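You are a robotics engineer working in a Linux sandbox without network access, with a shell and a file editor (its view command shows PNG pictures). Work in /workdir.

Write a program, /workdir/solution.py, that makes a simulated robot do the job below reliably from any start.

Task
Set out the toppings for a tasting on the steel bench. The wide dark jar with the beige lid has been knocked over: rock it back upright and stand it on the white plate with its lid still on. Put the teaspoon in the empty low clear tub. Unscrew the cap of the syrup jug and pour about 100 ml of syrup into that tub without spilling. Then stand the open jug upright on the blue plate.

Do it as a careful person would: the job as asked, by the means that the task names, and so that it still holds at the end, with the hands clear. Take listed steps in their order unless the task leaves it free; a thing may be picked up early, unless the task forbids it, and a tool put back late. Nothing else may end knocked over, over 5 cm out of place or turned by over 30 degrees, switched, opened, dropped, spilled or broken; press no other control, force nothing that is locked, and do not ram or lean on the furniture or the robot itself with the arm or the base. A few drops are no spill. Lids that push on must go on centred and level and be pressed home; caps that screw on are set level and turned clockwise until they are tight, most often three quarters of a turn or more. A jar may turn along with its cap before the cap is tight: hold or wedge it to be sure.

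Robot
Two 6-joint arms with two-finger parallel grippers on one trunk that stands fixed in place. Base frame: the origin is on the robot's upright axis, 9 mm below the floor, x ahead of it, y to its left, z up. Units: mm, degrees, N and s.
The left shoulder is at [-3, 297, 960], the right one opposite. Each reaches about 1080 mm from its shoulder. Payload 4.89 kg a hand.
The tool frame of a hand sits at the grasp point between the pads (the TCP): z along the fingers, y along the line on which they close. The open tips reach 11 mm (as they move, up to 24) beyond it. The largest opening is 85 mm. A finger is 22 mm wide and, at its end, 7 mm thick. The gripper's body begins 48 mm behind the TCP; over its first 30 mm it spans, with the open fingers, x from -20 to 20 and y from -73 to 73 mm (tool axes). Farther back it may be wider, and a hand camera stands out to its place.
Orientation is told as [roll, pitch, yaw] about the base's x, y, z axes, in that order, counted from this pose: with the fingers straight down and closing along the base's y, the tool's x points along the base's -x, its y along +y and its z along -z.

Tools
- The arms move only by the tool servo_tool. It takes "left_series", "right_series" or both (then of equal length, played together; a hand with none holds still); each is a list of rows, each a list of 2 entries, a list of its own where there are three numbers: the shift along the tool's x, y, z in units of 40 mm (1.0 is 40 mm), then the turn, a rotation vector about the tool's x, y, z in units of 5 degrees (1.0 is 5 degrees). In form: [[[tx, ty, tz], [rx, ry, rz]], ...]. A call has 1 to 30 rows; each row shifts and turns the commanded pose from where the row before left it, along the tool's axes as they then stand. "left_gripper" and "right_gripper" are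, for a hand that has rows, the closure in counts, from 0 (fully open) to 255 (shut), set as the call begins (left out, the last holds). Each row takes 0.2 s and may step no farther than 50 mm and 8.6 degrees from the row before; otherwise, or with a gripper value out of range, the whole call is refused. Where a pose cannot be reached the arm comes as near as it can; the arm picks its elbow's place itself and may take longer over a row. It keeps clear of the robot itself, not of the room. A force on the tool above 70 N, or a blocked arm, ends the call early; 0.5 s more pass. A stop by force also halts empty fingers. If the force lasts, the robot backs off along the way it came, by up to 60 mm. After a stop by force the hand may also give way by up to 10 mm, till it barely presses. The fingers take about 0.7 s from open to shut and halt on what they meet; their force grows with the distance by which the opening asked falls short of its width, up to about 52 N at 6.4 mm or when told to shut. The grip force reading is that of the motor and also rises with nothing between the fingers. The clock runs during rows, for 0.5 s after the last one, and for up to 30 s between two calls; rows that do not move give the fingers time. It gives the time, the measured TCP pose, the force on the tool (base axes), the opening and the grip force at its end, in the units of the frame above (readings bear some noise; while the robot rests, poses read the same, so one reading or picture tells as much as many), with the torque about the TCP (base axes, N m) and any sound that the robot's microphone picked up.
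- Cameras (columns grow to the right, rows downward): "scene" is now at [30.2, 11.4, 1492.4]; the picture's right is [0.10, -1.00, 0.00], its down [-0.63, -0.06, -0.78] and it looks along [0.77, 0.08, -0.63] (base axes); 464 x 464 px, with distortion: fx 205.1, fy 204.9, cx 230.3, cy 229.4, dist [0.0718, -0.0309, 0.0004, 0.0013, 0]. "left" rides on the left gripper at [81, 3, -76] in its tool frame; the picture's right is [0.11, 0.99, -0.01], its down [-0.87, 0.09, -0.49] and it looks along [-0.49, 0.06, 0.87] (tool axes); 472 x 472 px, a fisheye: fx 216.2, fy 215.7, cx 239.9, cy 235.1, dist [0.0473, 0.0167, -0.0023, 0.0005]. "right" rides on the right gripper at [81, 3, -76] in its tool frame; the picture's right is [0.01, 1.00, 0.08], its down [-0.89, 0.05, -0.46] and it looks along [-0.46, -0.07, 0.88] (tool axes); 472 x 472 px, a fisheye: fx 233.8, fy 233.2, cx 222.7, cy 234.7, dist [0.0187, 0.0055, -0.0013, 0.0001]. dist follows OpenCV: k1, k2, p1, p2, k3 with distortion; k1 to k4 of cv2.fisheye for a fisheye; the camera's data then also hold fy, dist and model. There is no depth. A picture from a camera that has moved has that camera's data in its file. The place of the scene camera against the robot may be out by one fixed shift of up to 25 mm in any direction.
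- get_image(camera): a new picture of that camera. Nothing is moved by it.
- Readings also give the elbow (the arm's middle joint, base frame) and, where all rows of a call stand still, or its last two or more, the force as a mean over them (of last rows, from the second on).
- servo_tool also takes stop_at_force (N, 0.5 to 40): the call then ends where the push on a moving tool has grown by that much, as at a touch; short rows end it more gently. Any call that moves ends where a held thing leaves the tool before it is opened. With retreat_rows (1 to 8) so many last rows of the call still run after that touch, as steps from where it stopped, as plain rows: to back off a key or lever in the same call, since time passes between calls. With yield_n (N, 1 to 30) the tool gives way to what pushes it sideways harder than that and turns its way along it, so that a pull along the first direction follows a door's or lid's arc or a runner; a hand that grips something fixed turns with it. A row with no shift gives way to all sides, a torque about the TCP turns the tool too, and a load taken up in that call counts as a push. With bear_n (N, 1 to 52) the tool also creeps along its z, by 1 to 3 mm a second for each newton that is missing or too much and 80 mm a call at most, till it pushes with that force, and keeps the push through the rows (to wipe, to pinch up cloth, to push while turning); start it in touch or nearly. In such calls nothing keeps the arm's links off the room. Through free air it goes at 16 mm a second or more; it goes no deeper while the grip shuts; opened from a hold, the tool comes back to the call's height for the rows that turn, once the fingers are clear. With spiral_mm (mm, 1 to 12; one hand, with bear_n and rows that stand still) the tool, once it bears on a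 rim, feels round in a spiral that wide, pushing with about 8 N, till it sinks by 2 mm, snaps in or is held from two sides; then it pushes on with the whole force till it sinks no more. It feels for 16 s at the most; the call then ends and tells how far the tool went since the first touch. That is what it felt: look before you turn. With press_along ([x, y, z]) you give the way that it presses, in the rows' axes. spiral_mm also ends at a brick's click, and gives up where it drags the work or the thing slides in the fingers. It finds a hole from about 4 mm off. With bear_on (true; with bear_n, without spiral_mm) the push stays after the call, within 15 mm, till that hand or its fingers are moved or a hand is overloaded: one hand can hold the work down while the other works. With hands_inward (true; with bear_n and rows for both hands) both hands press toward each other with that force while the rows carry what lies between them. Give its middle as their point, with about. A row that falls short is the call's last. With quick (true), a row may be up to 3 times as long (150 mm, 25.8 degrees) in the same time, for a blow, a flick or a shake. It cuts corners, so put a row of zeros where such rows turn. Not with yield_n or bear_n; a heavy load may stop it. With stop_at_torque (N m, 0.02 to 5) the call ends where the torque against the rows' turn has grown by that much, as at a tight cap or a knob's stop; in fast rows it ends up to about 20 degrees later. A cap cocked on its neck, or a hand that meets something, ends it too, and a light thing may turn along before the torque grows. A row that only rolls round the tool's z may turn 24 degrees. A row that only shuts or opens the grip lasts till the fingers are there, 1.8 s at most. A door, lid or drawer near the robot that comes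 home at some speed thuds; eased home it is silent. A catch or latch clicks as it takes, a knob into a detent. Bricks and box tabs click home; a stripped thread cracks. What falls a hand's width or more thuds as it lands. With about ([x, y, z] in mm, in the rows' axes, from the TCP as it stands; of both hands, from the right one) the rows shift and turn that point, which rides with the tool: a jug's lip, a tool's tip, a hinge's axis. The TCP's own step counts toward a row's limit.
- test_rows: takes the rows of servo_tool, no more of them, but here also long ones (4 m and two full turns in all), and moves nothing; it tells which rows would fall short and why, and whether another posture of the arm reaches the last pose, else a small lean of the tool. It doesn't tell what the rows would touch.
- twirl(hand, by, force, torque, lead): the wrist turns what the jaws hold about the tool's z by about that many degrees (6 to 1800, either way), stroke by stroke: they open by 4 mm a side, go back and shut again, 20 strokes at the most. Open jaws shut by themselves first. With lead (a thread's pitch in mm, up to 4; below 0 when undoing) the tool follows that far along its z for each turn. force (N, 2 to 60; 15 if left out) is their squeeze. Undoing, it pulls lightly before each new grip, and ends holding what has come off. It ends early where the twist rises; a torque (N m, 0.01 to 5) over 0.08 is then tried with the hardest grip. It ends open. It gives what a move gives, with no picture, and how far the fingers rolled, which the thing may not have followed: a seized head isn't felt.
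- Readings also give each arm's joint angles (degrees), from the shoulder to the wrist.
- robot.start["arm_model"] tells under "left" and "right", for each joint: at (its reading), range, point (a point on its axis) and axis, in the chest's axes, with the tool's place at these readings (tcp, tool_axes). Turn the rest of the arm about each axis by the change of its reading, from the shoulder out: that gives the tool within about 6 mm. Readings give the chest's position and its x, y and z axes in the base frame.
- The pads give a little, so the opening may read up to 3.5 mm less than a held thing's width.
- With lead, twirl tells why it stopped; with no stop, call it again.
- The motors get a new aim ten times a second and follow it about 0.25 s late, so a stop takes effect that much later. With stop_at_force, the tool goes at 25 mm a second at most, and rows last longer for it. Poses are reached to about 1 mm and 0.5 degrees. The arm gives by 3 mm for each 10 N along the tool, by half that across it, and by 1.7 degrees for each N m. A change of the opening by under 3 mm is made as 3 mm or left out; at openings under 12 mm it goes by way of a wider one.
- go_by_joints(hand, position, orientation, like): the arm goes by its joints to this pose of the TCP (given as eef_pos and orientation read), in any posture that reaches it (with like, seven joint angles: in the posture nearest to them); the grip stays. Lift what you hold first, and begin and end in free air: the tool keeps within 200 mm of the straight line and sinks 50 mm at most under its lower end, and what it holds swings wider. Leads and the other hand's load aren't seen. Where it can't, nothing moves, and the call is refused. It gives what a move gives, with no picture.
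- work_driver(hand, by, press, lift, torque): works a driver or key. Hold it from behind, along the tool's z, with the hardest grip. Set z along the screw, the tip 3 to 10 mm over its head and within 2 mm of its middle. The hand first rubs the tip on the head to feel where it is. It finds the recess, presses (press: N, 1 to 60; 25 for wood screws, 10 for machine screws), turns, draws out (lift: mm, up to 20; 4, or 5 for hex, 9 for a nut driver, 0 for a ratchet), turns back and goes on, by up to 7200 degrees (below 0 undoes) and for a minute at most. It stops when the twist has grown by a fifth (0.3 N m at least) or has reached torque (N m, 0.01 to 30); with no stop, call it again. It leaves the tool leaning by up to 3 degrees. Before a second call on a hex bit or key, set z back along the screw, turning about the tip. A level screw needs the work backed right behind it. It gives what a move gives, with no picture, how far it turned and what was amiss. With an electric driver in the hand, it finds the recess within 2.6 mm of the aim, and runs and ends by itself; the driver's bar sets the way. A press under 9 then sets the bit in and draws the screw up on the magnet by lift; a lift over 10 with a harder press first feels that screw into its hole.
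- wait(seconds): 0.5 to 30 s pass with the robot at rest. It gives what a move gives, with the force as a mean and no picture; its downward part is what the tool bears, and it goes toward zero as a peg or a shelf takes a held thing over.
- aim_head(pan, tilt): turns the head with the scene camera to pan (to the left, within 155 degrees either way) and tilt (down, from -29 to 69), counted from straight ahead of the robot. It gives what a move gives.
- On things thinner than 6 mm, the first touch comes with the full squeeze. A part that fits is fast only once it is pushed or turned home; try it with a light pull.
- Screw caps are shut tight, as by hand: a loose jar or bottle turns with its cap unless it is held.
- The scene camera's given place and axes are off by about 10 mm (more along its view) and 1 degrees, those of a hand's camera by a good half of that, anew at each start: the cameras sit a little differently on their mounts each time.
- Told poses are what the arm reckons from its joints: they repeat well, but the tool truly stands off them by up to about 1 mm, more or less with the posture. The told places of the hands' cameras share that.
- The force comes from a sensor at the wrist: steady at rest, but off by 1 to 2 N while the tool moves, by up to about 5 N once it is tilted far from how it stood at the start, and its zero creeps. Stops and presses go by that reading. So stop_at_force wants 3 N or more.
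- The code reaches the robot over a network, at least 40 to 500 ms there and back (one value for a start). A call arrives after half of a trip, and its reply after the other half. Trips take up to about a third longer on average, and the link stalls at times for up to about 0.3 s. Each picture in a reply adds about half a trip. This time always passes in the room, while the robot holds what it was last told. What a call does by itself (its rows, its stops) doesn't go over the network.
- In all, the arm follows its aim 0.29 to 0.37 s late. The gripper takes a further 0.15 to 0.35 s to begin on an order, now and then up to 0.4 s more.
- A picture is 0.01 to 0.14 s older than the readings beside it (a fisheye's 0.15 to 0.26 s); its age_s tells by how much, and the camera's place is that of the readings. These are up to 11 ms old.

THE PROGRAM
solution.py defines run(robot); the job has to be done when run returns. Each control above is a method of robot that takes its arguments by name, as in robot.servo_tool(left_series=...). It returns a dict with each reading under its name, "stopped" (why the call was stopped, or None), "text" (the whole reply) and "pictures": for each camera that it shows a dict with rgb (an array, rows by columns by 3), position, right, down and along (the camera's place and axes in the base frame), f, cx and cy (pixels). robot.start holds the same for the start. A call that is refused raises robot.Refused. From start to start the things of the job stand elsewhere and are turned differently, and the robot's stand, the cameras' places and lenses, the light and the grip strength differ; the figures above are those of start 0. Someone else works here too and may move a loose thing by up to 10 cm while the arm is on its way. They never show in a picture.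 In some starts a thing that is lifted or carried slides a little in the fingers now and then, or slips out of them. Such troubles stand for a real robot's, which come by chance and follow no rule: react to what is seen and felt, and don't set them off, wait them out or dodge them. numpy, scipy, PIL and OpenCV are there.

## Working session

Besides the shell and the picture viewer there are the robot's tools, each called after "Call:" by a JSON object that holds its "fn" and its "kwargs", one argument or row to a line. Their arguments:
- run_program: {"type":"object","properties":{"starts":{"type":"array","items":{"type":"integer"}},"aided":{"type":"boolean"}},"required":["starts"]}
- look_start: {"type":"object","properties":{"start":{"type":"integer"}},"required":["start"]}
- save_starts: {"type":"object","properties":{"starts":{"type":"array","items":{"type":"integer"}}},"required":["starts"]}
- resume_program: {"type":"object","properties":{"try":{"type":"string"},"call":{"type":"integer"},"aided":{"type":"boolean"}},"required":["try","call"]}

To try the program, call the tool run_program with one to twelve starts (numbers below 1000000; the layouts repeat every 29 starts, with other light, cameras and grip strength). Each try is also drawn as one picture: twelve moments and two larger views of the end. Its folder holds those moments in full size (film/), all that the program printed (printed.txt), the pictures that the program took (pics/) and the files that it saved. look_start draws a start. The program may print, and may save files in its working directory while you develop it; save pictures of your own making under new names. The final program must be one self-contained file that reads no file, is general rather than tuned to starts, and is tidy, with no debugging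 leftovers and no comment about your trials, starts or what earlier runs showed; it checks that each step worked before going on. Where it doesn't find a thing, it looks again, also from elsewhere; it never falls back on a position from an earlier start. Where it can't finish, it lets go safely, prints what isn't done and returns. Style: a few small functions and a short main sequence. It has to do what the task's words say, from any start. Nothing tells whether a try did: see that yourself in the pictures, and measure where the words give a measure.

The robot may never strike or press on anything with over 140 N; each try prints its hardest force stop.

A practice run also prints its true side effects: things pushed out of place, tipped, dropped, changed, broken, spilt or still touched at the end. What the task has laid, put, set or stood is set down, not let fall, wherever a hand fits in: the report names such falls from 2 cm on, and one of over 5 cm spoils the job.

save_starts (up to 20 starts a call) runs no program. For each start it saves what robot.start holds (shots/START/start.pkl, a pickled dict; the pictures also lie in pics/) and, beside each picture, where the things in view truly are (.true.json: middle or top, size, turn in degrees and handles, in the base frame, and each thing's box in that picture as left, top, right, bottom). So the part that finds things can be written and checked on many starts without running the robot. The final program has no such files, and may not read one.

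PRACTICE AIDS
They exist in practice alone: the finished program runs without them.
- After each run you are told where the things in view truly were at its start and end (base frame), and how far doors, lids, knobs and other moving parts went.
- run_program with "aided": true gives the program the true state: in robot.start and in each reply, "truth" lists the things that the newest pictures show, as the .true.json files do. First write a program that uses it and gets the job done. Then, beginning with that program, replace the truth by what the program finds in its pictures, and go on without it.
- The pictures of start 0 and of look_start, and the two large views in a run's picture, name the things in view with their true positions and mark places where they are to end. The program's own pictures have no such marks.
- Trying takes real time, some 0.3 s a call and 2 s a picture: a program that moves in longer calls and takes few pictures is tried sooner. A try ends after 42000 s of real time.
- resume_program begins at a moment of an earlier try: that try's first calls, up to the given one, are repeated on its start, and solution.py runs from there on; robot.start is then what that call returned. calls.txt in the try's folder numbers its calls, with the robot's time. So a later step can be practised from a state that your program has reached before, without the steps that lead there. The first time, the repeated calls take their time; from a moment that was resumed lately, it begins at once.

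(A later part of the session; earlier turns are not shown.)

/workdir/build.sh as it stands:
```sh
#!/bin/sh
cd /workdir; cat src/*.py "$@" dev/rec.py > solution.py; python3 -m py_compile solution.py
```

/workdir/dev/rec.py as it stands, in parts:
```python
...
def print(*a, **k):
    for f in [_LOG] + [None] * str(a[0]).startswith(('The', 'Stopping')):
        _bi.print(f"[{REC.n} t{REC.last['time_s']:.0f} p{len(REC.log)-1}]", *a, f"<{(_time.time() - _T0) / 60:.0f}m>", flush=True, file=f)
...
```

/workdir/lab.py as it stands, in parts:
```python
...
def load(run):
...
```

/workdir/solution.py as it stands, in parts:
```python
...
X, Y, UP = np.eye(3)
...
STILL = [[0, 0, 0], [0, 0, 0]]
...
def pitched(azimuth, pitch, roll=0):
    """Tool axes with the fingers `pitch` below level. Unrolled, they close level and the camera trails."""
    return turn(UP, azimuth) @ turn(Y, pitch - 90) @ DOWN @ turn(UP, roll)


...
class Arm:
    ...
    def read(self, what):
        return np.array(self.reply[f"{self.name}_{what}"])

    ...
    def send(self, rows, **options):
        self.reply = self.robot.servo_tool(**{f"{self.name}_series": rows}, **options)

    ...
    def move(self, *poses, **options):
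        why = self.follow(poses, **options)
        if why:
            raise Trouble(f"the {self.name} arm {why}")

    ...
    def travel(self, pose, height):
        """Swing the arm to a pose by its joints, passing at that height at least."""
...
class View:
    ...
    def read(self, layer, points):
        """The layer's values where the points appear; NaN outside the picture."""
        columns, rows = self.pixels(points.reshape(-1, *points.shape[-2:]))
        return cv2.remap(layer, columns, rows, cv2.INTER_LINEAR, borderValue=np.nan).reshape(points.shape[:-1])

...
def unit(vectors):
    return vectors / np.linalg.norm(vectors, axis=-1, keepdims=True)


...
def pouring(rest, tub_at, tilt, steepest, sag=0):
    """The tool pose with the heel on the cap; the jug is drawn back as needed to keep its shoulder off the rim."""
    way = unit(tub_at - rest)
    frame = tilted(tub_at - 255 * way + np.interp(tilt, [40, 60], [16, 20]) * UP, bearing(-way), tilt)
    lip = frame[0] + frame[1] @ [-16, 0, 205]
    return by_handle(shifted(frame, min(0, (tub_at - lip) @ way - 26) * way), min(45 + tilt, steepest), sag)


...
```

Call:
{"fn": "run_program", "kwargs": {
  "starts": [625,626,627,628,629,641,642,643,644,645,646,647]
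}}

```text
start 625: the program ran to its end; ended at 935 s after 466 calls; force stops 0; side effects: none; picture: runs/070_start625/film.png
truly, at the start (base frame, mm): hazelnut spread jar middle [711.0, -559.0, 901.0], turned 39.0 degrees; side plate middle [798.0, -441.0, 865.0], turned -131.0 degrees; maple syrup jug middle [406.0, -661.0, 958.0], turned -102.0 degrees; portion tub middle [253.0, -738.0, 885.0], turned 65.0 degrees; side plate middle [593.0, -877.0, 865.0], turned 144.0 degrees; teaspoon middle [246.0, -1034.0, 862.0], turned -83.0 degrees; jug cap middle [406.0, -657.0, 1053.0], turned -102.0 degrees; jar lid middle [666.0, -505.0, 901.0], turned 39.0 degrees
truly, at the end (base frame, mm): hazelnut spread jar middle [711.0, -559.0, 901.0], turned 39.0 degrees; side plate middle [798.0, -441.0, 865.0], turned -131.0 degrees; maple syrup jug middle [406.0, -661.0, 958.0], turned -102.0 degrees; portion tub middle [253.0, -738.0, 885.0], turned 65.0 degrees; side plate middle [593.0, -877.0, 865.0], turned 144.0 degrees; teaspoon middle [246.0, -1034.0, 862.0], turned -83.0 degrees; jug cap middle [406.0, -657.0, 1053.0], turned -102.0 degrees
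truly, parts that move: sample drawer slides from 0 (shut) to 360 (open) mm: 0 at the start, 0 to 0 on the way, 0 at the end; shop scale tare button slides from 0 (shut) to 2 (open) mm: -0 at the start, -0 to -0 on the way, -0 at the end; sealer time dial turns from 0 (shut) to 180 (open) degrees: 0 at the start, 0 to 0 on the way, 0 at the end; sealer arm turns from 0 (shut) to 20 (open) degrees: -0 at the start, -0 to -0 on the way, -0 at the end; ticket drawer slides from 0 (shut) to 360 (open) mm: 0 at the start, 0 to 0 on the way, 0 at the end; label printer lid turns from 0 (shut) to 100 (open) degrees: -0 at the start, -0 to -0 on the way, -0 at the end
Looking again, as the left arm left hand out of reach, approached as far as the arm can.
Looking again, as the left arm left hand out of reach, approached as far as the arm can.
Looking again, as the left arm left hand out of reach, approached as far as the arm can.
Looking again, as the left arm left hand out of reach, approached as far as the arm can.
Looking again, as the left arm left hand out of reach, approached as far as the arm can.
Looking again, as the left arm left hand out of reach, approached as far as the arm can.
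Looking again, as the left arm left hand out of reach, approached as far as the arm can.
Looking again, as the left arm left hand out of reach, approached as far as the arm can.
Looking again, as the left arm left hand out of reach, approached as far as the arm can.
Looking again, as the left arm left hand out of reach, approached as far as the arm can.
Looking again, as the left arm left hand out of reach, approached as far as the arm can.
Looking again, as the left arm left hand out of reach, approached as far as the arm can.
Stopping, as it failed too often. Not done: finding the things; standing the jar on the white plate; putting the spoon in the tub; unscrewing the cap; pouring the syrup; standing the jug on the blue plate.

start 626: the program ran to its end; ended at 2280 s after 1046 calls; force stops 0; side effects: maple/cap tipped; maple/cap on the floor; picture: runs/070_start626/film.png
truly, at the start (base frame, mm): hazelnut spread jar middle [891.0, 171.0, 904.0], turned 95.0 degrees; side plate middle [762.0, 558.0, 868.0], turned 29.0 degrees; maple syrup jug middle [749.0, 83.0, 961.0], turned 48.0 degrees; portion tub middle [702.0, -171.0, 888.0], turned -162.0 degrees; side plate middle [1050.0, -154.0, 868.0], turned 161.0 degrees; teaspoon middle [884.0, -577.0, 865.0], turned 172.0 degrees; jug cap middle [746.0, 80.0, 1056.0], turned 48.0 degrees
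truly, at the end (base frame, mm): hazelnut spread jar middle [761.0, 557.0, 942.0], turned 122.0 degrees; side plate middle [762.0, 558.0, 868.0], turned 29.0 degrees; maple syrup jug middle [821.0, -249.0, 961.0], turned -120.0 degrees; portion tub middle [701.0, -169.0, 888.0], turned -163.0 degrees; side plate middle [1050.0, -154.0, 868.0], turned 161.0 degrees; teaspoon middle [721.0, -164.0, 904.0], turned -158.0 degrees
truly, parts that move: sample drawer slides from 0 (shut) to 360 (open) mm: 0 at the start, 0 to 0 on the way, 0 at the end; shop scale tare button slides from 0 (shut) to 2 (open) mm: -0 at the start, -0 to -0 on the way, -0 at the end; ticket drawer slides from 0 (shut) to 360 (open) mm: 0 at the start, 0 to 0 on the way, 0 at the end; sealer arm turns from 0 (shut) to 20 (open) degrees: -0 at the start, -0 to -0 on the way, -0 at the end; sealer time dial turns from 0 (shut) to 180 (open) degrees: 0 at the start, 0 to 0 on the way, 0 at the end; print key slides from 0 (shut) to 2 (open) mm: -0 at the start, -0 to -0 on the way, -0 at the end; sweets key slides from 0 (shut) to 2 (open) mm: -0 at the start, -0 to -0 on the way, -0 at the end; pastry key slides from 0 (shut) to 2 (open) mm: -0 at the start, -0 to -0 on the way, -0 at the end
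Looking again, as the jug was in the way.
Looking again, as no arm has a way to move the cap.
Looking again, as no arm has a way to move the cap.
Looking again, as no arm has a way to move the cap.
Looking again, as no arm has a way to move the cap.
Looking again, as no arm has a way to move the cap.
Looking again, as no arm has a way to move the cap.
Looking again, as no arm has a way to move the cap.
Looking again, as no arm has a way to move the cap.
Looking again, as no arm has a way to move the cap.
Looking again, as no arm has a way to move the cap.
Looking again, as no arm has a way to move the cap.
Stopping, as it failed too often. Not done: pouring the syrup; standing the jug on the blue plate.

start 627: the program ran to its end; ended at 766 s after 383 calls; force stops 0; side effects: none; picture: runs/070_start627/film.png
truly, at the start (base frame, mm): hazelnut spread jar middle [894.0, 135.0, 892.0], turned 90.0 degrees; side plate middle [778.0, 472.0, 857.0], turned 72.0 degrees; maple syrup jug middle [743.0, 52.0, 949.0], turned -116.0 degrees; portion tub middle [738.0, -548.0, 877.0], turned -175.0 degrees; side plate middle [1012.0, -179.0, 857.0], turned 33.0 degrees; teaspoon middle [874.0, -526.0, 854.0], turned 110.0 degrees; jug cap middle [745.0, 56.0, 1045.0], turned -116.0 degrees
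truly, at the end (base frame, mm): hazelnut spread jar middle [779.0, 473.0, 930.0], turned 97.0 degrees; side plate middle [778.0, 472.0, 857.0], turned 72.0 degrees; maple syrup jug middle [1011.0, -177.0, 955.0], turned 90.0 degrees; portion tub middle [738.0, -547.0, 877.0], turned -175.0 degrees; side plate middle [1010.0, -180.0, 857.0], turned 33.0 degrees; teaspoon middle [739.0, -567.0, 892.0], turned 90.0 degrees
truly, parts that move: sample drawer slides from 0 (shut) to 360 (open) mm: 0 at the start, 0 to 0 on the way, 0 at the end; shop scale tare button slides from 0 (shut) to 2 (open) mm: -0 at the start, -0 to -0 on the way, -0 at the end; ticket drawer slides from 0 (shut) to 360 (open) mm: 0 at the start, 0 to 0 on the way, 0 at the end; sealer time dial turns from 0 (shut) to 180 (open) degrees: 0 at the start, 0 to 0 on the way, 0 at the end; sealer arm turns from 0 (shut) to 20 (open) degrees: -0 at the start, -0 to -0 on the way, -0 at the end; print key slides from 0 (shut) to 2 (open) mm: -0 at the start, -0 to -0 on the way, -0 at the end; sweets key slides from 0 (shut) to 2 (open) mm: -0 at the start, -0 to -0 on the way, -0 at the end
Looking again, as the jug was in the way.
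Looking again, as the fingers missed.
Looking again, as the right arm stopped in row 9 (right hand): the held thing left the tool; the commanded pose is now the measured one.
Looking again, as the right arm stopped in row 13 (right hand): the held thing left the tool; the commanded pose is now the measured one.
The tasting is set out, with about 97 ml of syrup.

start 628: the simulator could not run this start; take another

start 629: the program ran to its end; ended at 634 s after 293 calls; force stops 0; side effects: none; picture: runs/070_start629/film.png
truly, at the start (base frame, mm): hazelnut spread jar middle [855.0, 207.0, 889.0], turned 84.0 degrees; side plate middle [767.0, 358.0, 853.0], turned -99.0 degrees; maple syrup jug middle [759.0, 19.0, 946.0], turned -55.0 degrees; portion tub middle [786.0, -309.0, 874.0], turned 136.0 degrees; side plate middle [1017.0, -41.0, 853.0], turned -133.0 degrees; teaspoon middle [724.0, -458.0, 850.0], turned -30.0 degrees
truly, at the end (base frame, mm): hazelnut spread jar middle [755.0, 358.0, 927.0], turned 119.0 degrees; side plate middle [768.0, 357.0, 853.0], turned -99.0 degrees; maple syrup jug middle [1014.0, -39.0, 952.0], turned 135.0 degrees; portion tub middle [786.0, -309.0, 874.0], turned 136.0 degrees; side plate middle [1016.0, -40.0, 853.0], turned -133.0 degrees; teaspoon middle [767.0, -314.0, 889.0], turned 14.0 degrees
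truly, parts that move: sample drawer slides from 0 (shut) to 360 (open) mm: 0 at the start, 0 to 0 on the way, 0 at the end; sealer arm turns from 0 (shut) to 20 (open) degrees: -0 at the start, -0 to -0 on the way, -0 at the end; sealer time dial turns from 0 (shut) to 180 (open) degrees: 0 at the start, 0 to 0 on the way, 0 at the end; shop scale tare button slides from 0 (shut) to 2 (open) mm: -0 at the start, -0 to -0 on the way, -0 at the end; ticket drawer slides from 0 (shut) to 360 (open) mm: 0 at the start, 0 to 0 on the way, 0 at the end
The tasting is set out, with about 100 ml of syrup.

start 641: the simulator could not run this start; take another

start 642: the program ran to its end; ended at 632 s after 299 calls; force stops 0; side effects: none; picture: runs/070_start642/film.png
truly, at the start (base frame, mm): hazelnut spread jar middle [782.0, 231.0, 896.0], turned 94.0 degrees; side plate middle [751.0, 424.0, 860.0], turned -83.0 degrees; maple syrup jug middle [666.0, -14.0, 953.0], turned -102.0 degrees; portion tub middle [731.0, -226.0, 881.0], turned -45.0 degrees; side plate middle [924.0, 11.0, 860.0], turned 92.0 degrees; teaspoon middle [957.0, -317.0, 858.0], turned 98.0 degrees; jug cap middle [667.0, -10.0, 1049.0], turned -36.0 degrees; jar lid middle [712.0, 225.0, 896.0], turned 94.0 degrees
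truly, at the end (base frame, mm): hazelnut spread jar middle [749.0, 424.0, 934.0], turned 37.0 degrees; side plate middle [751.0, 424.0, 860.0], turned -83.0 degrees; maple syrup jug middle [921.0, 12.0, 959.0], turned 152.0 degrees; portion tub middle [731.0, -226.0, 881.0], turned -45.0 degrees; side plate middle [924.0, 11.0, 860.0], turned 92.0 degrees; teaspoon middle [735.0, -249.0, 897.0], turned 105.0 degrees
truly, parts that move: sample drawer slides from 0 (shut) to 360 (open) mm: 0 at the start, 0 to 0 on the way, 0 at the end; shop scale tare button slides from 0 (shut) to 2 (open) mm: -0 at the start, -0 to -0 on the way, -0 at the end; sealer time dial turns from 0 (shut) to 180 (open) degrees: 0 at the start, 0 to 0 on the way, 0 at the end; sealer arm turns from 0 (shut) to 20 (open) degrees: -0 at the start, -0 to -0 on the way, -0 at the end; ticket drawer slides from 0 (shut) to 360 (open) mm: 0 at the start, 0 to 0 on the way, 0 at the end
The tasting is set out, with about 101 ml of syrup.

start 643: the program ran to its end; ended at 530 s after 280 calls; force stops 0; side effects: none; picture: runs/070_start643/film.png
truly, at the start (base frame, mm): hazelnut spread jar middle [802.0, 66.0, 894.0], turned 96.0 degrees; side plate middle [895.0, 248.0, 859.0], turned 87.0 degrees; maple syrup jug middle [850.0, -75.0, 951.0], turned 51.0 degrees; portion tub middle [758.0, -331.0, 879.0], turned -173.0 degrees; side plate middle [943.0, -309.0, 859.0], turned -102.0 degrees; teaspoon middle [725.0, -518.0, 856.0], turned -4.0 degrees
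truly, at the end (base frame, mm): hazelnut spread jar middle [894.0, 246.0, 932.0], turned 105.0 degrees; side plate middle [896.0, 248.0, 859.0], turned 87.0 degrees; maple syrup jug middle [944.0, -304.0, 957.0], turned 118.0 degrees; portion tub middle [758.0, -331.0, 879.0], turned -172.0 degrees; side plate middle [943.0, -309.0, 859.0], turned -102.0 degrees; teaspoon middle [738.0, -335.0, 894.0], turned 11.0 degrees
truly, parts that move: sample drawer slides from 0 (shut) to 360 (open) mm: 0 at the start, 0 to 0 on the way, 0 at the end; shop scale tare button slides from 0 (shut) to 2 (open) mm: -0 at the start, -0 to -0 on the way, -0 at the end; sealer time dial turns from 0 (shut) to 180 (open) degrees: 0 at the start, 0 to 0 on the way, 0 at the end; sealer arm turns from 0 (shut) to 20 (open) degrees: -0 at the start, -0 to -0 on the way, -0 at the end; ticket drawer slides from 0 (shut) to 360 (open) mm: 0 at the start, 0 to 0 on the way, 0 at the end
The tasting is set out, with about 95 ml of syrup.

start 644: the program ran to its end; ended at 601 s after 304 calls; force stops 0; side effects: none; picture: runs/070_start644/film.png
truly, at the start (base frame, mm): hazelnut spread jar middle [889.0, 137.0, 894.0], turned 91.0 degrees; side plate middle [763.0, 282.0, 858.0], turned -164.0 degrees; maple syrup jug middle [758.0, 58.0, 950.0], turned -118.0 degrees; portion tub middle [723.0, -410.0, 878.0], turned 132.0 degrees; side plate middle [1033.0, -197.0, 858.0], turned -59.0 degrees; teaspoon middle [868.0, -574.0, 855.0], turned -151.0 degrees
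truly, at the end (base frame, mm): hazelnut spread jar middle [759.0, 287.0, 932.0], turned 165.0 degrees; side plate middle [763.0, 282.0, 858.0], turned -164.0 degrees; maple syrup jug middle [1031.0, -190.0, 957.0], turned 118.0 degrees; portion tub middle [723.0, -410.0, 878.0], turned 132.0 degrees; side plate middle [1033.0, -197.0, 858.0], turned -59.0 degrees; teaspoon middle [745.0, -409.0, 894.0], turned 178.0 degrees
truly, parts that move: sample drawer slides from 0 (shut) to 360 (open) mm: 0 at the start, 0 to 0 on the way, 0 at the end; sealer arm turns from 0 (shut) to 20 (open) degrees: -0 at the start, -0 to -0 on the way, -0 at the end; sealer time dial turns from 0 (shut) to 180 (open) degrees: 0 at the start, 0 to 0 on the way, 0 at the end; shop scale tare button slides from 0 (shut) to 2 (open) mm: -0 at the start, -0 to -0 on the way, -0 at the end; ticket drawer slides from 0 (shut) to 360 (open) mm: 0 at the start, 0 to 0 on the way, 0 at the end
Looking again, as the jug was in the way.
The tasting is set out, with about 95 ml of syrup.

start 645: the simulator could not run this start; take another

start 646: the program ran to its end; ended at 613 s after 312 calls; force stops 0; side effects: none; picture: runs/070_start646/film.png
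truly, at the start (base frame, mm): hazelnut spread jar middle [767.0, -10.0, 896.0], turned -88.0 degrees; side plate middle [632.0, 320.0, 860.0], turned 177.0 degrees; maple syrup jug middle [636.0, -55.0, 953.0], turned 134.0 degrees; portion tub middle [847.0, -393.0, 881.0], turned -80.0 degrees; side plate middle [904.0, -150.0, 860.0], turned 98.0 degrees; teaspoon middle [966.0, -382.0, 858.0], turned -55.0 degrees; jug cap middle [639.0, -58.0, 1049.0], turned -158.0 degrees
truly, at the end (base frame, mm): hazelnut spread jar middle [628.0, 321.0, 934.0], turned -72.0 degrees; side plate middle [631.0, 320.0, 860.0], turned 177.0 degrees; maple syrup jug middle [900.0, -146.0, 959.0], turned 132.0 degrees; portion tub middle [846.0, -394.0, 881.0], turned -80.0 degrees; side plate middle [904.0, -149.0, 860.0], turned 97.0 degrees; teaspoon middle [862.0, -381.0, 896.0], turned -146.0 degrees; jar lid middle [628.0, 321.0, 1004.0], turned -72.0 degrees
truly, parts that move: sample drawer slides from 0 (shut) to 360 (open) mm: 0 at the start, 0 to 0 on the way, 0 at the end; sealer time dial turns from 0 (shut) to 180 (open) degrees: 0 at the start, 0 to 0 on the way, 0 at the end; sealer arm turns from 0 (shut) to 20 (open) degrees: -0 at the start, -0 to -0 on the way, -0 at the end; ticket drawer slides from 0 (shut) to 360 (open) mm: 0 at the start, 0 to 0 on the way, 0 at the end; shop scale tare button slides from 0 (shut) to 2 (open) mm: -0 at the start, -0 to -0 on the way, -0 at the end
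Looking again, as the jug was in the way.
The tasting is set out, with about 100 ml of syrup.

start 647: the program ran to its end; ended at 836 s after 395 calls; force stops 0; side effects: none; picture: runs/070_start647/film.png
truly, at the start (base frame, mm): hazelnut spread jar middle [829.0, 103.0, 887.0], turned 78.0 degrees; side plate middle [796.0, 406.0, 851.0], turned -158.0 degrees; maple syrup jug middle [663.0, -80.0, 944.0], turned -59.0 degrees; portion tub middle [655.0, -258.0, 871.0], turned 39.0 degrees; side plate middle [965.0, -184.0, 851.0], turned -120.0 degrees; teaspoon middle [752.0, -466.0, 848.0], turned 164.0 degrees; jug cap middle [661.0, -77.0, 1040.0], turned 26.0 degrees; jar lid middle [760.0, 117.0, 887.0], turned 78.0 degrees
truly, at the end (base frame, mm): hazelnut spread jar middle [798.0, 409.0, 925.0], turned 93.0 degrees; side plate middle [796.0, 406.0, 851.0], turned -158.0 degrees; maple syrup jug middle [964.0, -189.0, 950.0], turned -155.0 degrees; portion tub middle [653.0, -255.0, 871.0], turned 39.0 degrees; side plate middle [965.0, -184.0, 851.0], turned -120.0 degrees; teaspoon middle [672.0, -242.0, 887.0], turned -137.0 degrees
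truly, parts that move: sample drawer slides from 0 (shut) to 360 (open) mm: 0 at the start, 0 to 0 on the way, 0 at the end; shop scale tare button slides from 0 (shut) to 2 (open) mm: -0 at the start, -0 to -0 on the way, -0 at the end; ticket drawer slides from 0 (shut) to 360 (open) mm: 0 at the start, 0 to 0 on the way, 0 at the end; sealer time dial turns from 0 (shut) to 180 (open) degrees: 0 at the start, 0 to 0 on the way, 0 at the end; sealer arm turns from 0 (shut) to 20 (open) degrees: -0 at the start, -0 to -0 on the way, -0 at the end
The tasting is set out, with about 97 ml of syrup.
```

```bash
cd /workdir; python3 - <<'EOF'
import glob,pickle,re,json
P=[]
for f in glob.glob('shots/*/start.pkl'):
    s=pickle.load(open(f,'rb'));P.append((int(f.split('/')[1]),s['head pan, tilt']))
P.sort(key=lambda p:(p[0]%29,p[0]))
print([(n,n%29,round(p[0])) for n,p in P])
EOF
head -50 runs/070_start625/calls.txt | cut -c1-200; ls runs/070_start625/pics | head -20; ls runs | sed 's/.*start//' | sort -un | awk '$1%29==16'
```

```text
[(0, 0, 6), (29, 0, 5), (1, 1, 1), (2, 2, -3), (31, 2, -2), (3, 3, 0), (32, 3, 0), (4, 4, 7), (33, 4, 7), (5, 5, -7), (34, 5, -10), (6, 6, -2), (35, 6, -1), (65, 7, -2), (297, 7, -7), (442, 7, -3), (500, 7, -5), (8, 8, -2), (37, 8, 0), (9, 9, 1), (39, 10, 12), (40, 11, 4), (12, 12, -1), (13, 13, -18), (14, 14, 6), (15, 15, 4), (16, 16, -44), (17, 17, 5), (18, 18, -1), (19, 19, -36), (20, 20, -1), (21, 21, 0), (22, 22, 4), (23, 23, 5), (24, 24, -46), (25, 25, 3)]
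1 5.3 s servo_tool
2 9.5 s servo_tool
3 10.4 s servo_tool
4 10.5 s get_image
5 13.5 s servo_tool
6 14.4 s servo_tool
7 14.5 s get_image
8 17.1 s servo_tool
9 18.1 s servo_tool
10 18.1 s get_image
11 20.6 s servo_tool
12 21.5 s servo_tool
13 21.6 s get_image
14 23.4 s servo_tool
15 24.3 s servo_tool
16 24.4 s get_image
17 32.0 s servo_tool
18 33.9 s servo_tool
19 34.0 s get_image
20 38.1 s servo_tool
21 39.1 s servo_tool
22 39.2 s get_image
23 42.4 s servo_tool
24 43.3 s servo_tool
25 43.4 s get_image
26 47.4 s servo_tool
27 48.3 s servo_tool
28 48.4 s get_image
29 52.5 s servo_tool
30 53.5 s servo_tool
31 53.5 s get_image
32 58.3 s servo_tool
33 59.3 s servo_tool
34 59.3 s get_image
35 63.0 s servo_tool
36 69.7 s servo_tool
37 71.1 s servo_tool
38 77.8 s servo_tool
39 79.4 s servo_tool
40 85.4 s servo_tool
41 86.3 s servo_tool
42 86.4 s get_image
43 90.2 s servo_tool
44 91.2 s servo_tool
45 91.3 s get_image
46 93.5 s servo_tool
47 94.4 s servo_tool
48 94.5 s get_image
49 96.9 s servo_tool
50 97.8 s servo_tool
000_left.json
000_left.png
000_right.json
000_right.png
000_scene.json
000_scene.png
006_right.json
006_right.png
009_right.json
009_right.png
013_right.json
013_right.png
016_right.json
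016_right.png
020_right.json
020_right.png
024_right.json
024_right.png
028_right.json
028_right.png
16
161
248
625
```

View /workdir/runs/070_start625/film.png

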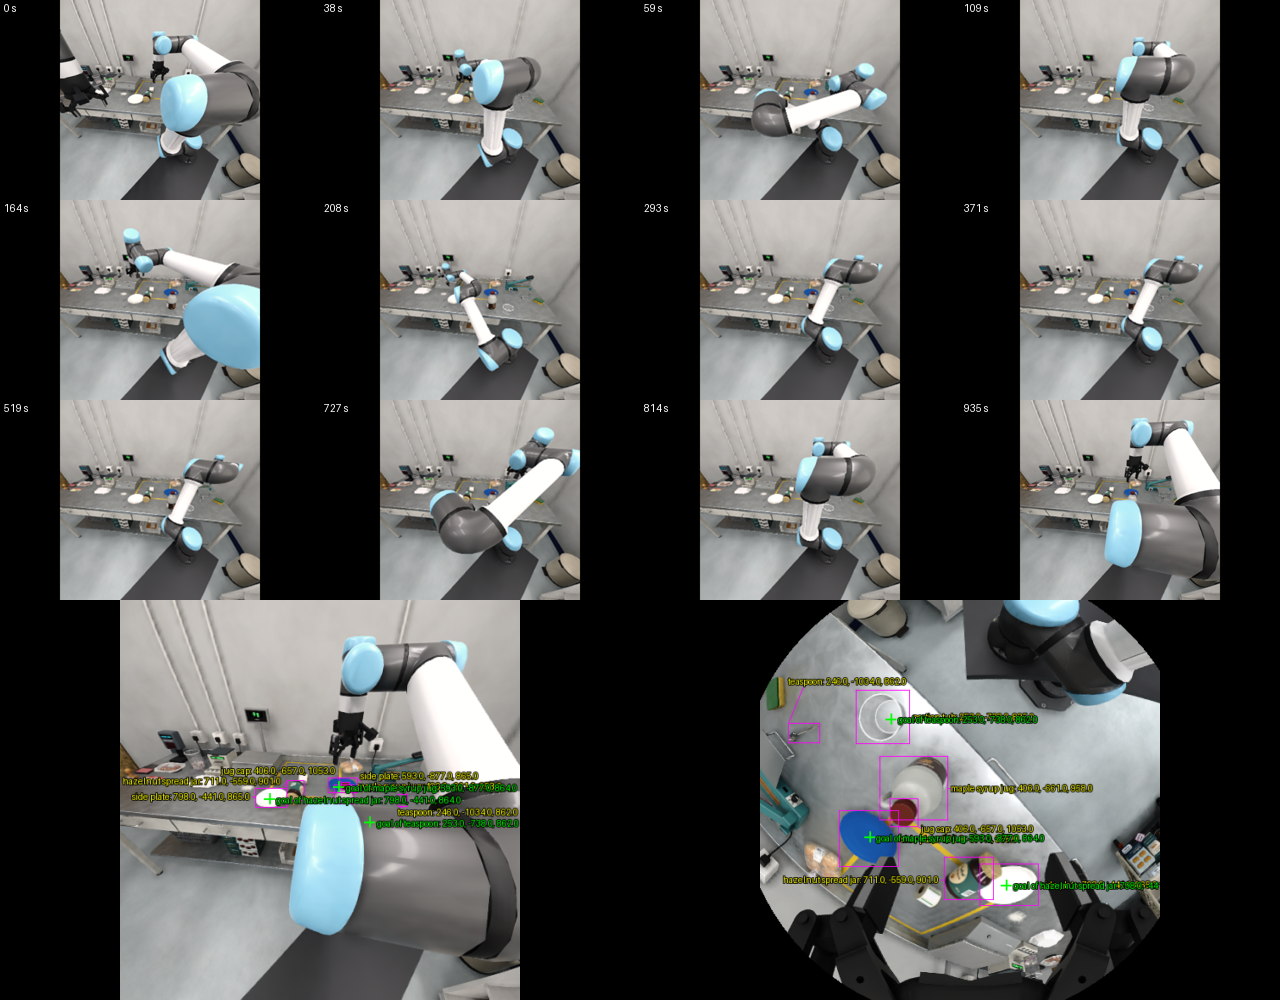

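```bash
cd /workdir && cat strip.py; ls runs/070_start626/pics/*.png | wc -l; python3 strip.py 070_start626 236 7 28 63
```

```text
"""python3 strip.py RUN size cols first last | list"""
import cv2,glob,numpy as np,sys
run,size,cols=sys.argv[1],int(sys.argv[2]),int(sys.argv[3])
F=sorted(glob.glob(f'runs/{run}/pics/*.png'),key=lambda f:int(f.split('/')[-1].split('_')[0]));num=lambda f:int(f.split('/')[-1].split('_')[0])
F=[f for f in F if (int(sys.argv[4])<=num(f)<=int(sys.argv[5]) if len(sys.argv)>5 else num(f) in eval('['+sys.argv[4]+']'))];A=[]
for f in F:
    im=cv2.resize(cv2.imread(f),(size,size),interpolation=cv2.INTER_AREA);cv2.putText(im,str(num(f)),(2,14),0,.5,(0,0,255),2);A.append(im)
A+=[0*A[0]]*(-len(A)%cols)
cv2.imwrite('tmp/m.png',np.vstack([np.hstack(A[i:i+cols]) for i in range(0,len(A),cols)]))
282
```

View /workdir/tmp/m.png

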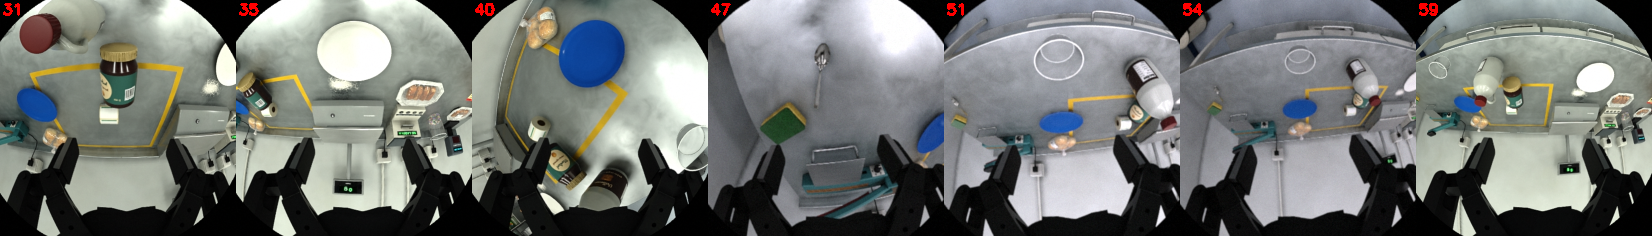

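```bash
cd /workdir && ls runs/070_start626/pics/*.png | sed 's/.*\///; s/_.*//' | sort -n | head -70 | tr '\n' ' '; python3 strip.py 070_start626 300 5 215 340
```

```text
000 000 000 005 008 012 017 021 027 031 035 040 047 051 054 059 073 077 080 084 101 104 108 123 126 130 139 148 151 154 158 162 167 176 185 188 191 194 198 213 216 220 254 257 260 264 267 270 284 287 290 294 297 300 303 306 309 313 316 319 322 325 329 332 336 340 345 349 359 362 
```

View /workdir/tmp/m.png

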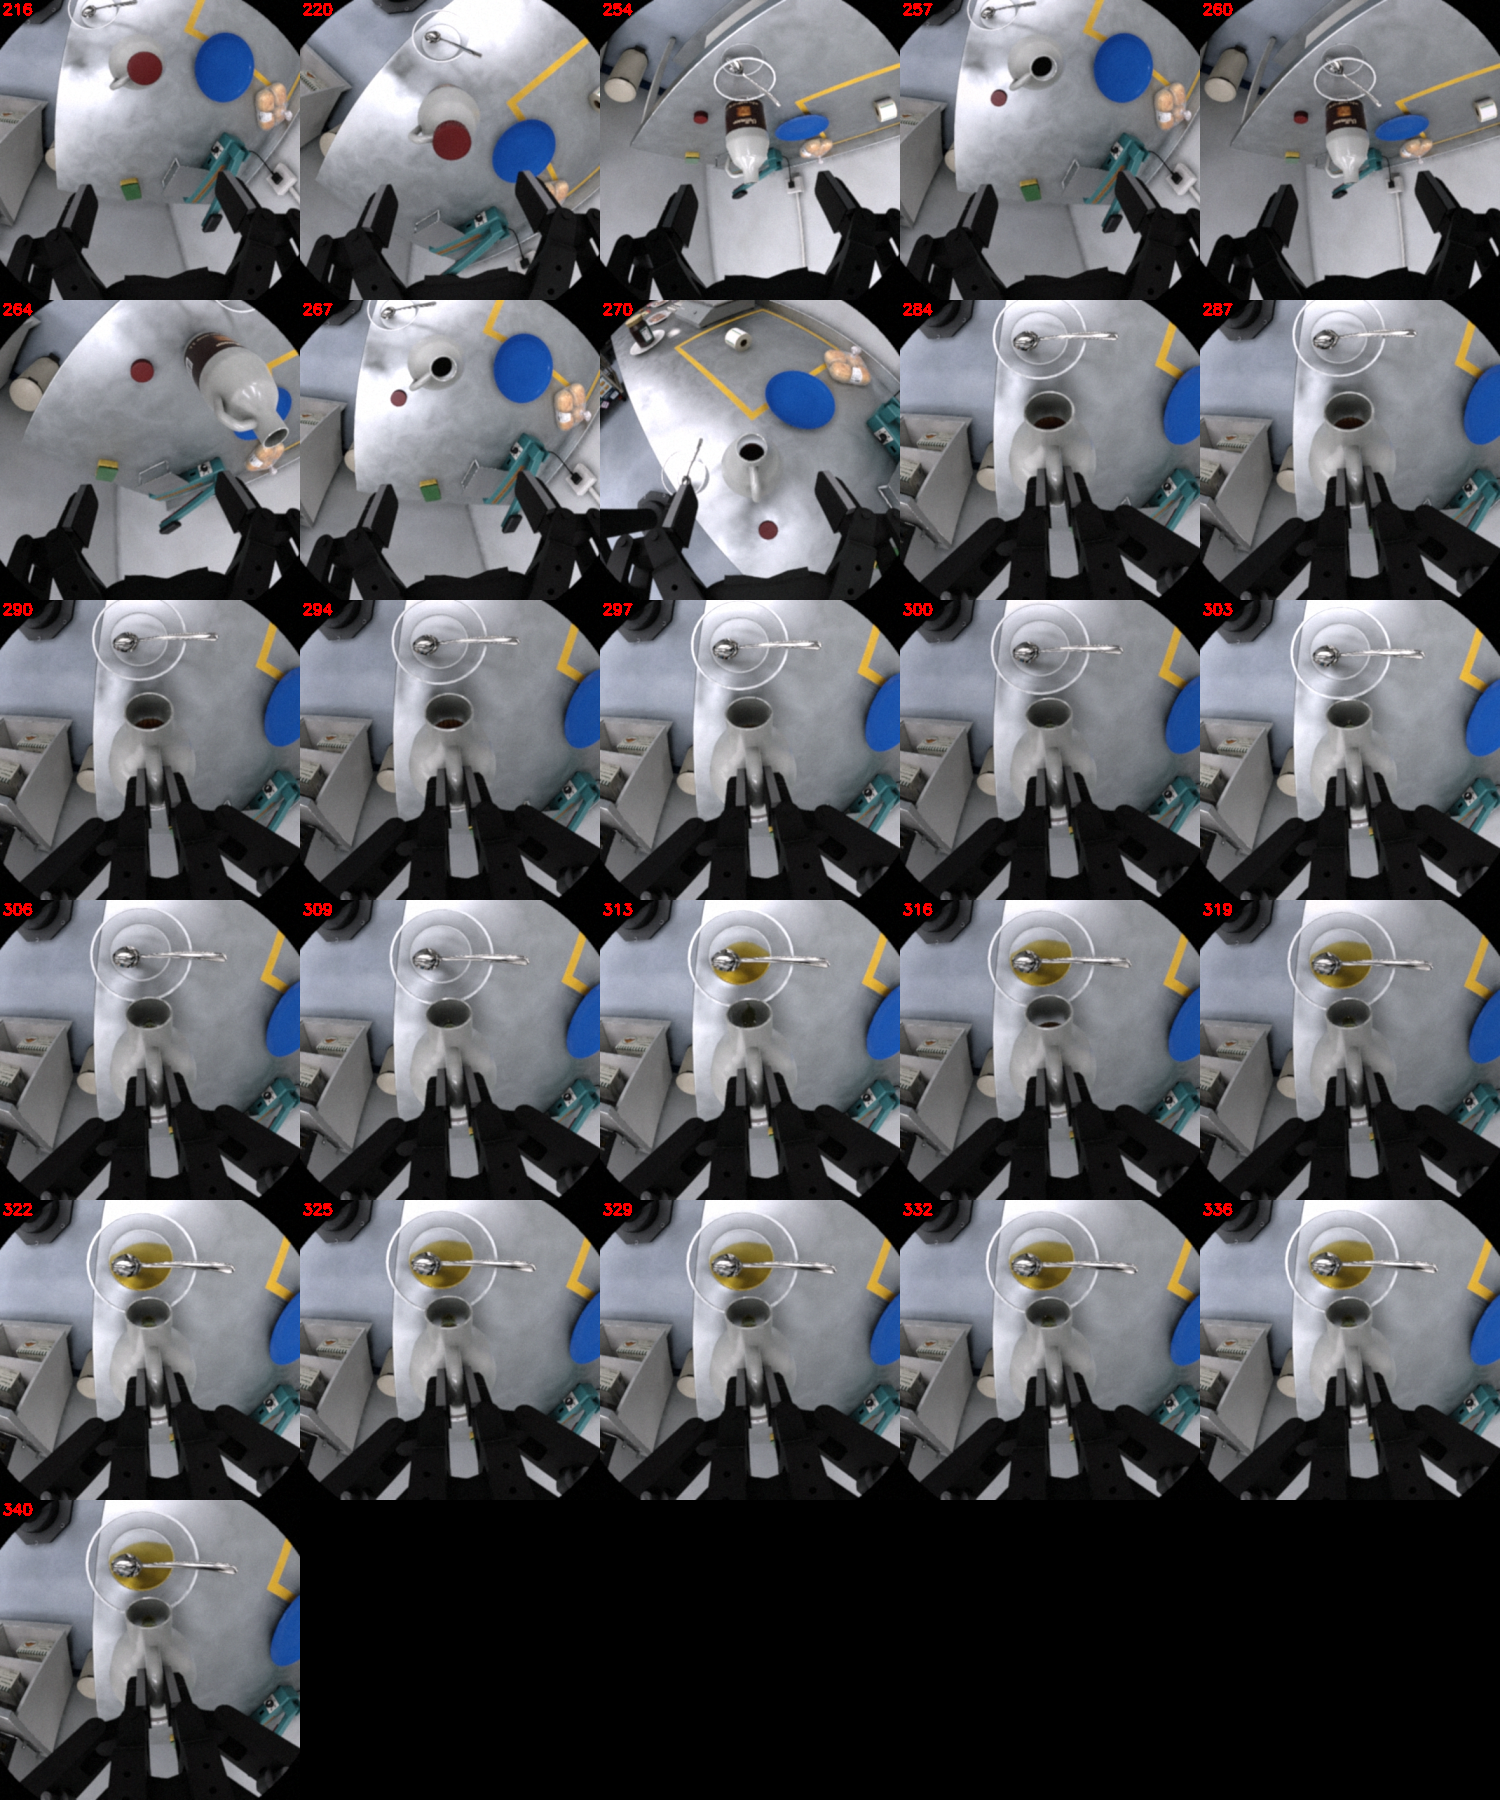

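```bash
cd /workdir; sed -n 225,300p runs/070_start626/calls.txt | cut -c1-150 | paste - - - | column -t | head -40; python3 strip.py 070_start626 400 4 284,309,313,316,319,345,349,359
```

```text
bash: column: command not found
```

View /workdir/tmp/m.png

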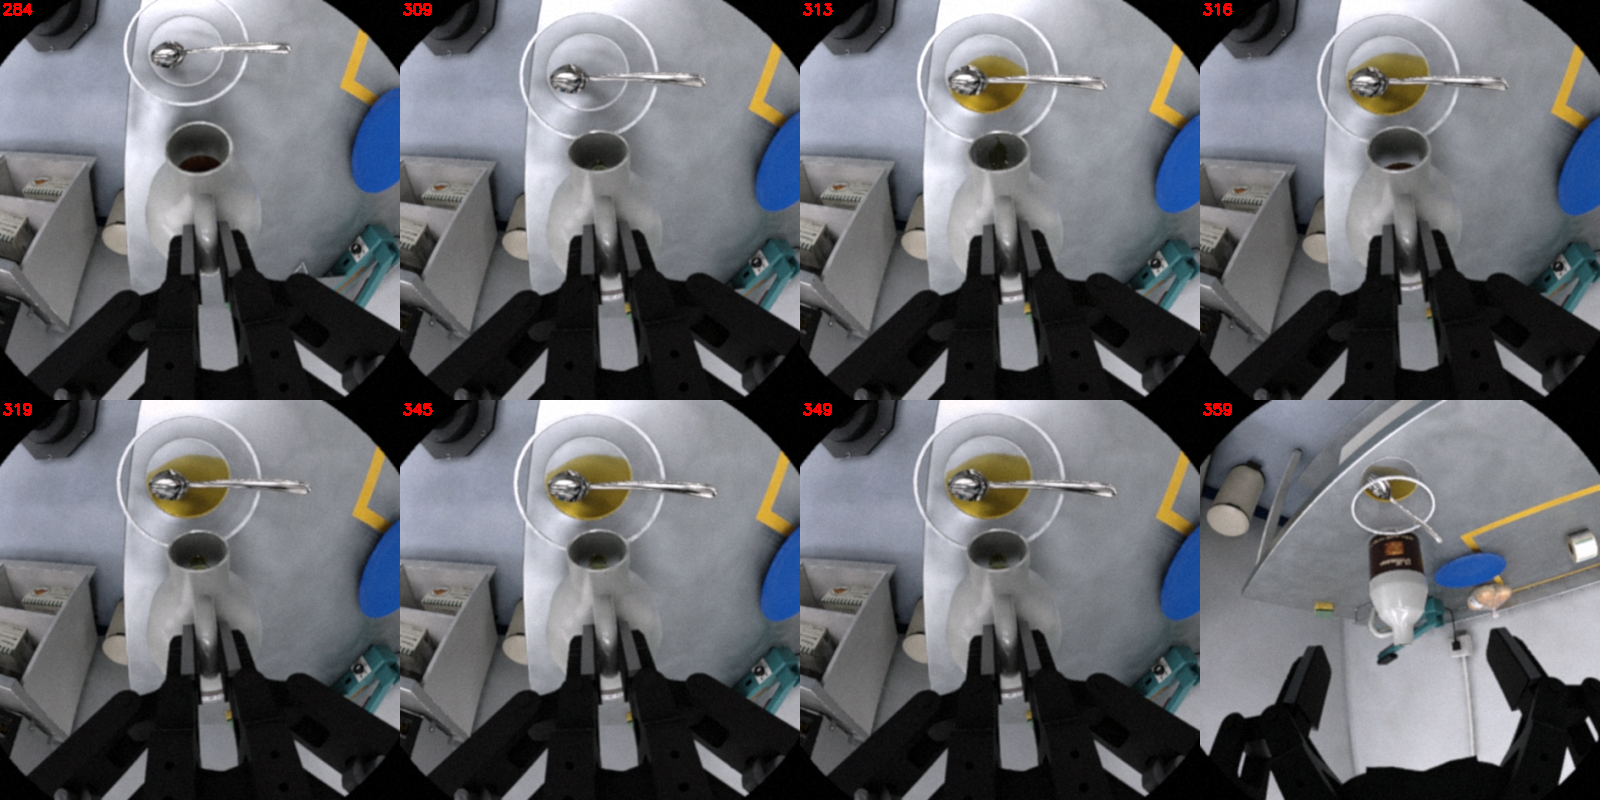

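```bash
cd /workdir && python3 - <<'EOF'
import glob,json,numpy as np
C=[l.split() for l in open('runs/070_start626/calls.txt')]
G=[c for c in C if c[3]=='get_image']
F=sorted([f for f in glob.glob('runs/070_start626/pics/*.json') if '/000_' not in f and 'true' not in f],key=lambda f:int(f.split('/')[-1].split('_')[0]))
for g,f in zip(G,F):
    n=int(f.split('/')[-1].split('_')[0])
    if 255<n<362:
        j=json.load(open(f));print(n,g[:2],np.round(j['position'],1),np.round(j['along'],3))
print([c[:2] for c in C[225:250]])
EOF
ls runs/070_start626/film; cat resume.py; ls dev
```

```text
257 ['219', '447.6'] [ 788.4 -232.2 1261.2] [ 0.362 -0.511 -0.78 ]
260 ['222', '452.4'] [ 524.   -70.1 1109.3] [ 0.811 -0.497 -0.308]
264 ['225', '456.1'] [ 667.3 -300.8 1139.1] [ 0.698 -0.433 -0.571]
267 ['228', '459.5'] [ 788.2 -232.1 1261.2] [ 0.363 -0.51  -0.78 ]
270 ['231', '464.2'] [ 797.1 -293.4 1222.9] [ 0.117  0.251 -0.961]
284 ['244', '495.7'] [ 701.6 -173.2 1111.7] [ 0.221 -0.605 -0.765]
287 ['247', '500.1'] [ 704.7 -179.2 1113.4] [ 0.216 -0.593 -0.776]
290 ['250', '504.9'] [ 703.2 -174.4 1109.9] [ 0.216 -0.595 -0.774]
294 ['253', '509.6'] [ 700.9 -169.4 1106.5] [ 0.22  -0.599 -0.77 ]
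297 ['256', '514.3'] [ 699.7 -165.8 1101.7] [ 0.216 -0.593 -0.776]
300 ['259', '519.0'] [ 698.  -161.7 1097.8] [ 0.216 -0.593 -0.775]
303 ['262', '523.7'] [ 696.4 -157.6 1094.3] [ 0.216 -0.593 -0.776]
306 ['265', '528.4'] [ 694.1 -152.5 1090.4] [ 0.221 -0.607 -0.764]
309 ['268', '532.9'] [ 692.7 -150.  1086. ] [ 0.223 -0.607 -0.762]
313 ['271', '537.4'] [ 692.4 -147.8 1082.1] [ 0.228 -0.61  -0.759]
316 ['274', '543.9'] [ 692.8 -148.8 1081.2] [ 0.22  -0.599 -0.77 ]
319 ['277', '550.4'] [ 693.1 -148.9 1078.3] [ 0.216 -0.594 -0.775]
322 ['280', '554.9'] [ 692.6 -147.  1074.6] [ 0.217 -0.594 -0.775]
325 ['283', '559.4'] [ 692.3 -145.7 1072.8] [ 0.219 -0.607 -0.764]
329 ['286', '565.4'] [ 691.7 -145.9 1072.2] [ 0.217 -0.599 -0.771]
332 ['289', '569.9'] [ 691.2 -145.2 1070.6] [ 0.218 -0.601 -0.769]
336 ['293', '580.1'] [ 691.8 -145.1 1069.6] [ 0.218 -0.604 -0.766]
340 ['297', '590.4'] [ 691.5 -145.4 1070.4] [ 0.216 -0.597 -0.772]
345 ['301', '600.6'] [ 691.6 -145.2 1070. ] [ 0.217 -0.6   -0.77 ]
349 ['305', '610.9'] [ 691.6 -145.  1070.1] [ 0.218 -0.605 -0.766]
359 ['314', '638.3'] [ 525.8  -66.9 1106.4] [ 0.807 -0.505 -0.304]
[['226', '458.4'], ['227', '459.4'], ['228', '459.5'], ['229', '463.1'], ['230', '464.1'], ['231', '464.2'], ['232', '465.8'], ['233', '466.8'], ['234', '469.2'], ['235', '470.1'], ['236', '471.7'], ['237', '473.1'], ['238', '475.2'], ['239', '482.5'], ['240', '485.4'], ['241', '489.5'], ['242', '494.6'], ['243', '495.6'], ['244', '495.7'], ['245', '499.0'], ['246', '500.0'], ['247', '500.1'], ['248', '503.8'], ['249', '504.8'], ['250', '504.9']]
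00_0s.png
01_52s.png
02_109s.png
03_210s.png
04_350s.png
05_536s.png
06_777s.png
07_961s.png
08_1187s.png
09_1547s.png
10_1907s.png
11_2280s.png
"""python3 resume.py RUN STEP [extra.py]: builds a solution that starts at that step"""
import sys,pickle,os,re
run,step=sys.argv[1:3]
n=[int(m) for m in re.findall(r'\[(\d+) t\d+ p-?\d+\] ===== '+step,open(f'runs/{run}/log.txt').read())][0]
st=pickle.load(open(f'runs/{run}/rec.pkl','rb'))['states'][n]
open('tmp/state.py','w').write(f'\n_RESUME={n,step,st!r}\n'.replace(repr(repr(st)),repr(st)))
os.system('./build.sh tmp/state.py '+' '.join(sys.argv[3:]));print('resume',run,'at call',n)
base.py
cam.py
collect.py
dump.py
e1.py
e10.py
e11.py
e12.py
e13.py
e14.py
e15.py
e16.py
e17.py
e18.py
e19.py
e2.py
e20.py
e21.py
e3.py
e4.py
e5.py
e6.py
e7.py
e8.py
e9.py
early.py
heelx.py
jaronly.py
oj.py
rec.py
s207.py
```

```bash
cd /workdir && cat > dev/s626.py <<'EOF'


def run(robot):
    np.set_printoptions(precision=1, suppress=True, linewidth=170)
    class R:
        def __getattr__(s, n): return getattr(robot, n)
    r = R(); r.start = dict(robot.start)
    r.start["pictures"] = {h: robot.get_image(camera=h)["pictures"][h] for h in ("left", "right")}
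    right, left = Arm(r, "right"), Arm(r, "left")
    level = 858.0
    tub_at = np.array([701., -169, level])
    way = unit(np.cross(right.aim[1][:, 1], UP)); way *= np.sign(way[1])
    rest = tub_at - 209 * way
    off = right.aim[0] - pouring(rest, tub_at, 73.9, 100)[0]
    print("way", way * 100, "off", off, "rest", rest)
    axes0 = right.aim[1]
    tilting = lambda t: (pouring(rest, tub_at, t, 100)[0] + off, axes0)
    axes = pitched(-15, 15)
    left.travel((rest + 10 * UP - 260 * axes[:, 2] - axes @ left.lens + 60 * UP, axes), level + 100)
    def show(tag):
        right.send([STILL])
        T = {t["name"]: t for t in robot.get_image(camera="left")["truth"]}
        out = []
        for n, t in T.items():
            if "jug" in n:
                d = np.array(t["centre"]) - tub_at
                out.append((n[-3:], round(d @ way), round(d @ np.cross(UP, way)), round(d[2]), t["tilt"], t["yaw"]))
        print(tag, out, right.read("force"), right.read("wrist_torque") * 10, right.read("opening"), right.read("grasp_force"), flush=True)
    show(73.9)
    right.move(tilting(81.9), step=8, swing=3); show(81.9)
    right.move(tilting(73.9), step=8, swing=3); show(73.9)
    for tilt, seconds in ((83.6, 1), (84.3, 1)):
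        dip = [tilt - 4, *[tilt] * int(1 + 5 * seconds), tilt - 4]
        right.move(*map(tilting, dip), step=8, swing=3); show(tilt - 4)
        right.move(tilting(tilt - 8), step=8, swing=3); show(tilt - 8)
EOF
cat src/*.py dev/s626.py > solution.py; python3 - <<'EOF'
import cv2
im=cv2.imread('/workdir/runs/070_start626/film/05_536s.png');print(im.shape)
cv2.imwrite('/workdir/tmp/m.png',cv2.resize(im[150:300,230:400],None,fx=5,fy=5,interpolation=cv2.INTER_CUBIC))
EOF
```

```text
(400, 640, 3)
```

Call:
{"fn": "resume_program", "kwargs": {
  "try": "070_start626",
  "call": 267,
  "aided": true
}}

```text
start 626: the program crashed; ended at 539 s after 3 calls; force stops 0; side effects: maple tipped; maple is still touched; picture: runs/071_start626/film.png
truly, at the start (base frame, mm): hazelnut spread jar middle [891.0, 171.0, 904.0], turned 95.0 degrees; side plate middle [762.0, 558.0, 868.0], turned 29.0 degrees; maple syrup jug middle [749.0, 83.0, 961.0], turned 48.0 degrees; portion tub middle [702.0, -171.0, 888.0], turned -162.0 degrees; side plate middle [1050.0, -154.0, 868.0], turned 161.0 degrees; teaspoon middle [884.0, -577.0, 865.0], turned 172.0 degrees; jug cap middle [746.0, 80.0, 1056.0], turned 48.0 degrees
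truly, at the end (base frame, mm): hazelnut spread jar middle [761.0, 557.0, 942.0], turned 122.0 degrees; side plate middle [762.0, 558.0, 868.0], turned 29.0 degrees; maple syrup jug middle [752.0, -297.0, 957.0], turned -80.0 degrees; portion tub middle [702.0, -171.0, 888.0], turned -162.0 degrees; side plate middle [1050.0, -154.0, 868.0], turned 161.0 degrees; teaspoon middle [722.0, -165.0, 904.0], turned -157.0 degrees; jug cap middle [785.0, -385.0, 872.0], turned -116.0 degrees; sample drawer middle [804.0, 24.0, 734.0], slid to 0.0 (shut 0.0, open 360.0)
truly, parts that move: sample drawer slides from 0 (shut) to 360 (open) mm: 0 at the start, 0 to 0 on the way, 0 at the end; ticket drawer slides from 0 (shut) to 360 (open) mm: 0 at the start, 0 to 0 on the way, 0 at the end; sealer arm turns from 0 (shut) to 20 (open) degrees: -0 at the start, -0 to -0 on the way, -0 at the end; sealer time dial turns from 0 (shut) to 180 (open) degrees: 0 at the start, 0 to 0 on the way, 0 at the end
way [-36.8  93.   -0. ] off [ 0.7 -3.4  1.8] rest [ 777.9 -363.4  858. ]
Traceback (most recent call last):
  File "solution.py", line 1422, in run
    left.travel((rest + 10 * UP - 260 * axes[:, 2] - axes @ left.lens + 60 * UP, axes), level + 100)
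    ~~~~~~~~~~~^^^^^^^^^^^^^^^^^^^^^^^^^^^^^^^^^^^^^^^^^^^^^^^^^^^^^^^^^^^^^^^^^^^^^^^^^^^^^^^^^^^^^
  File "solution.py", line 189, in travel
    self.move(*[self.forward(q) for a, b in zip(stops, stops[1:])
    ~~~~~~~~~^^^^^^^^^^^^^^^^^^^^^^^^^^^^^^^^^^^^^^^^^^^^^^^^^^^^
  File "solution.py", line 175, in move
    raise Trouble(f"the {self.name} arm {why}")
<run_path>.Trouble: the left arm left hand out of reach, approached as far as the arm can
```

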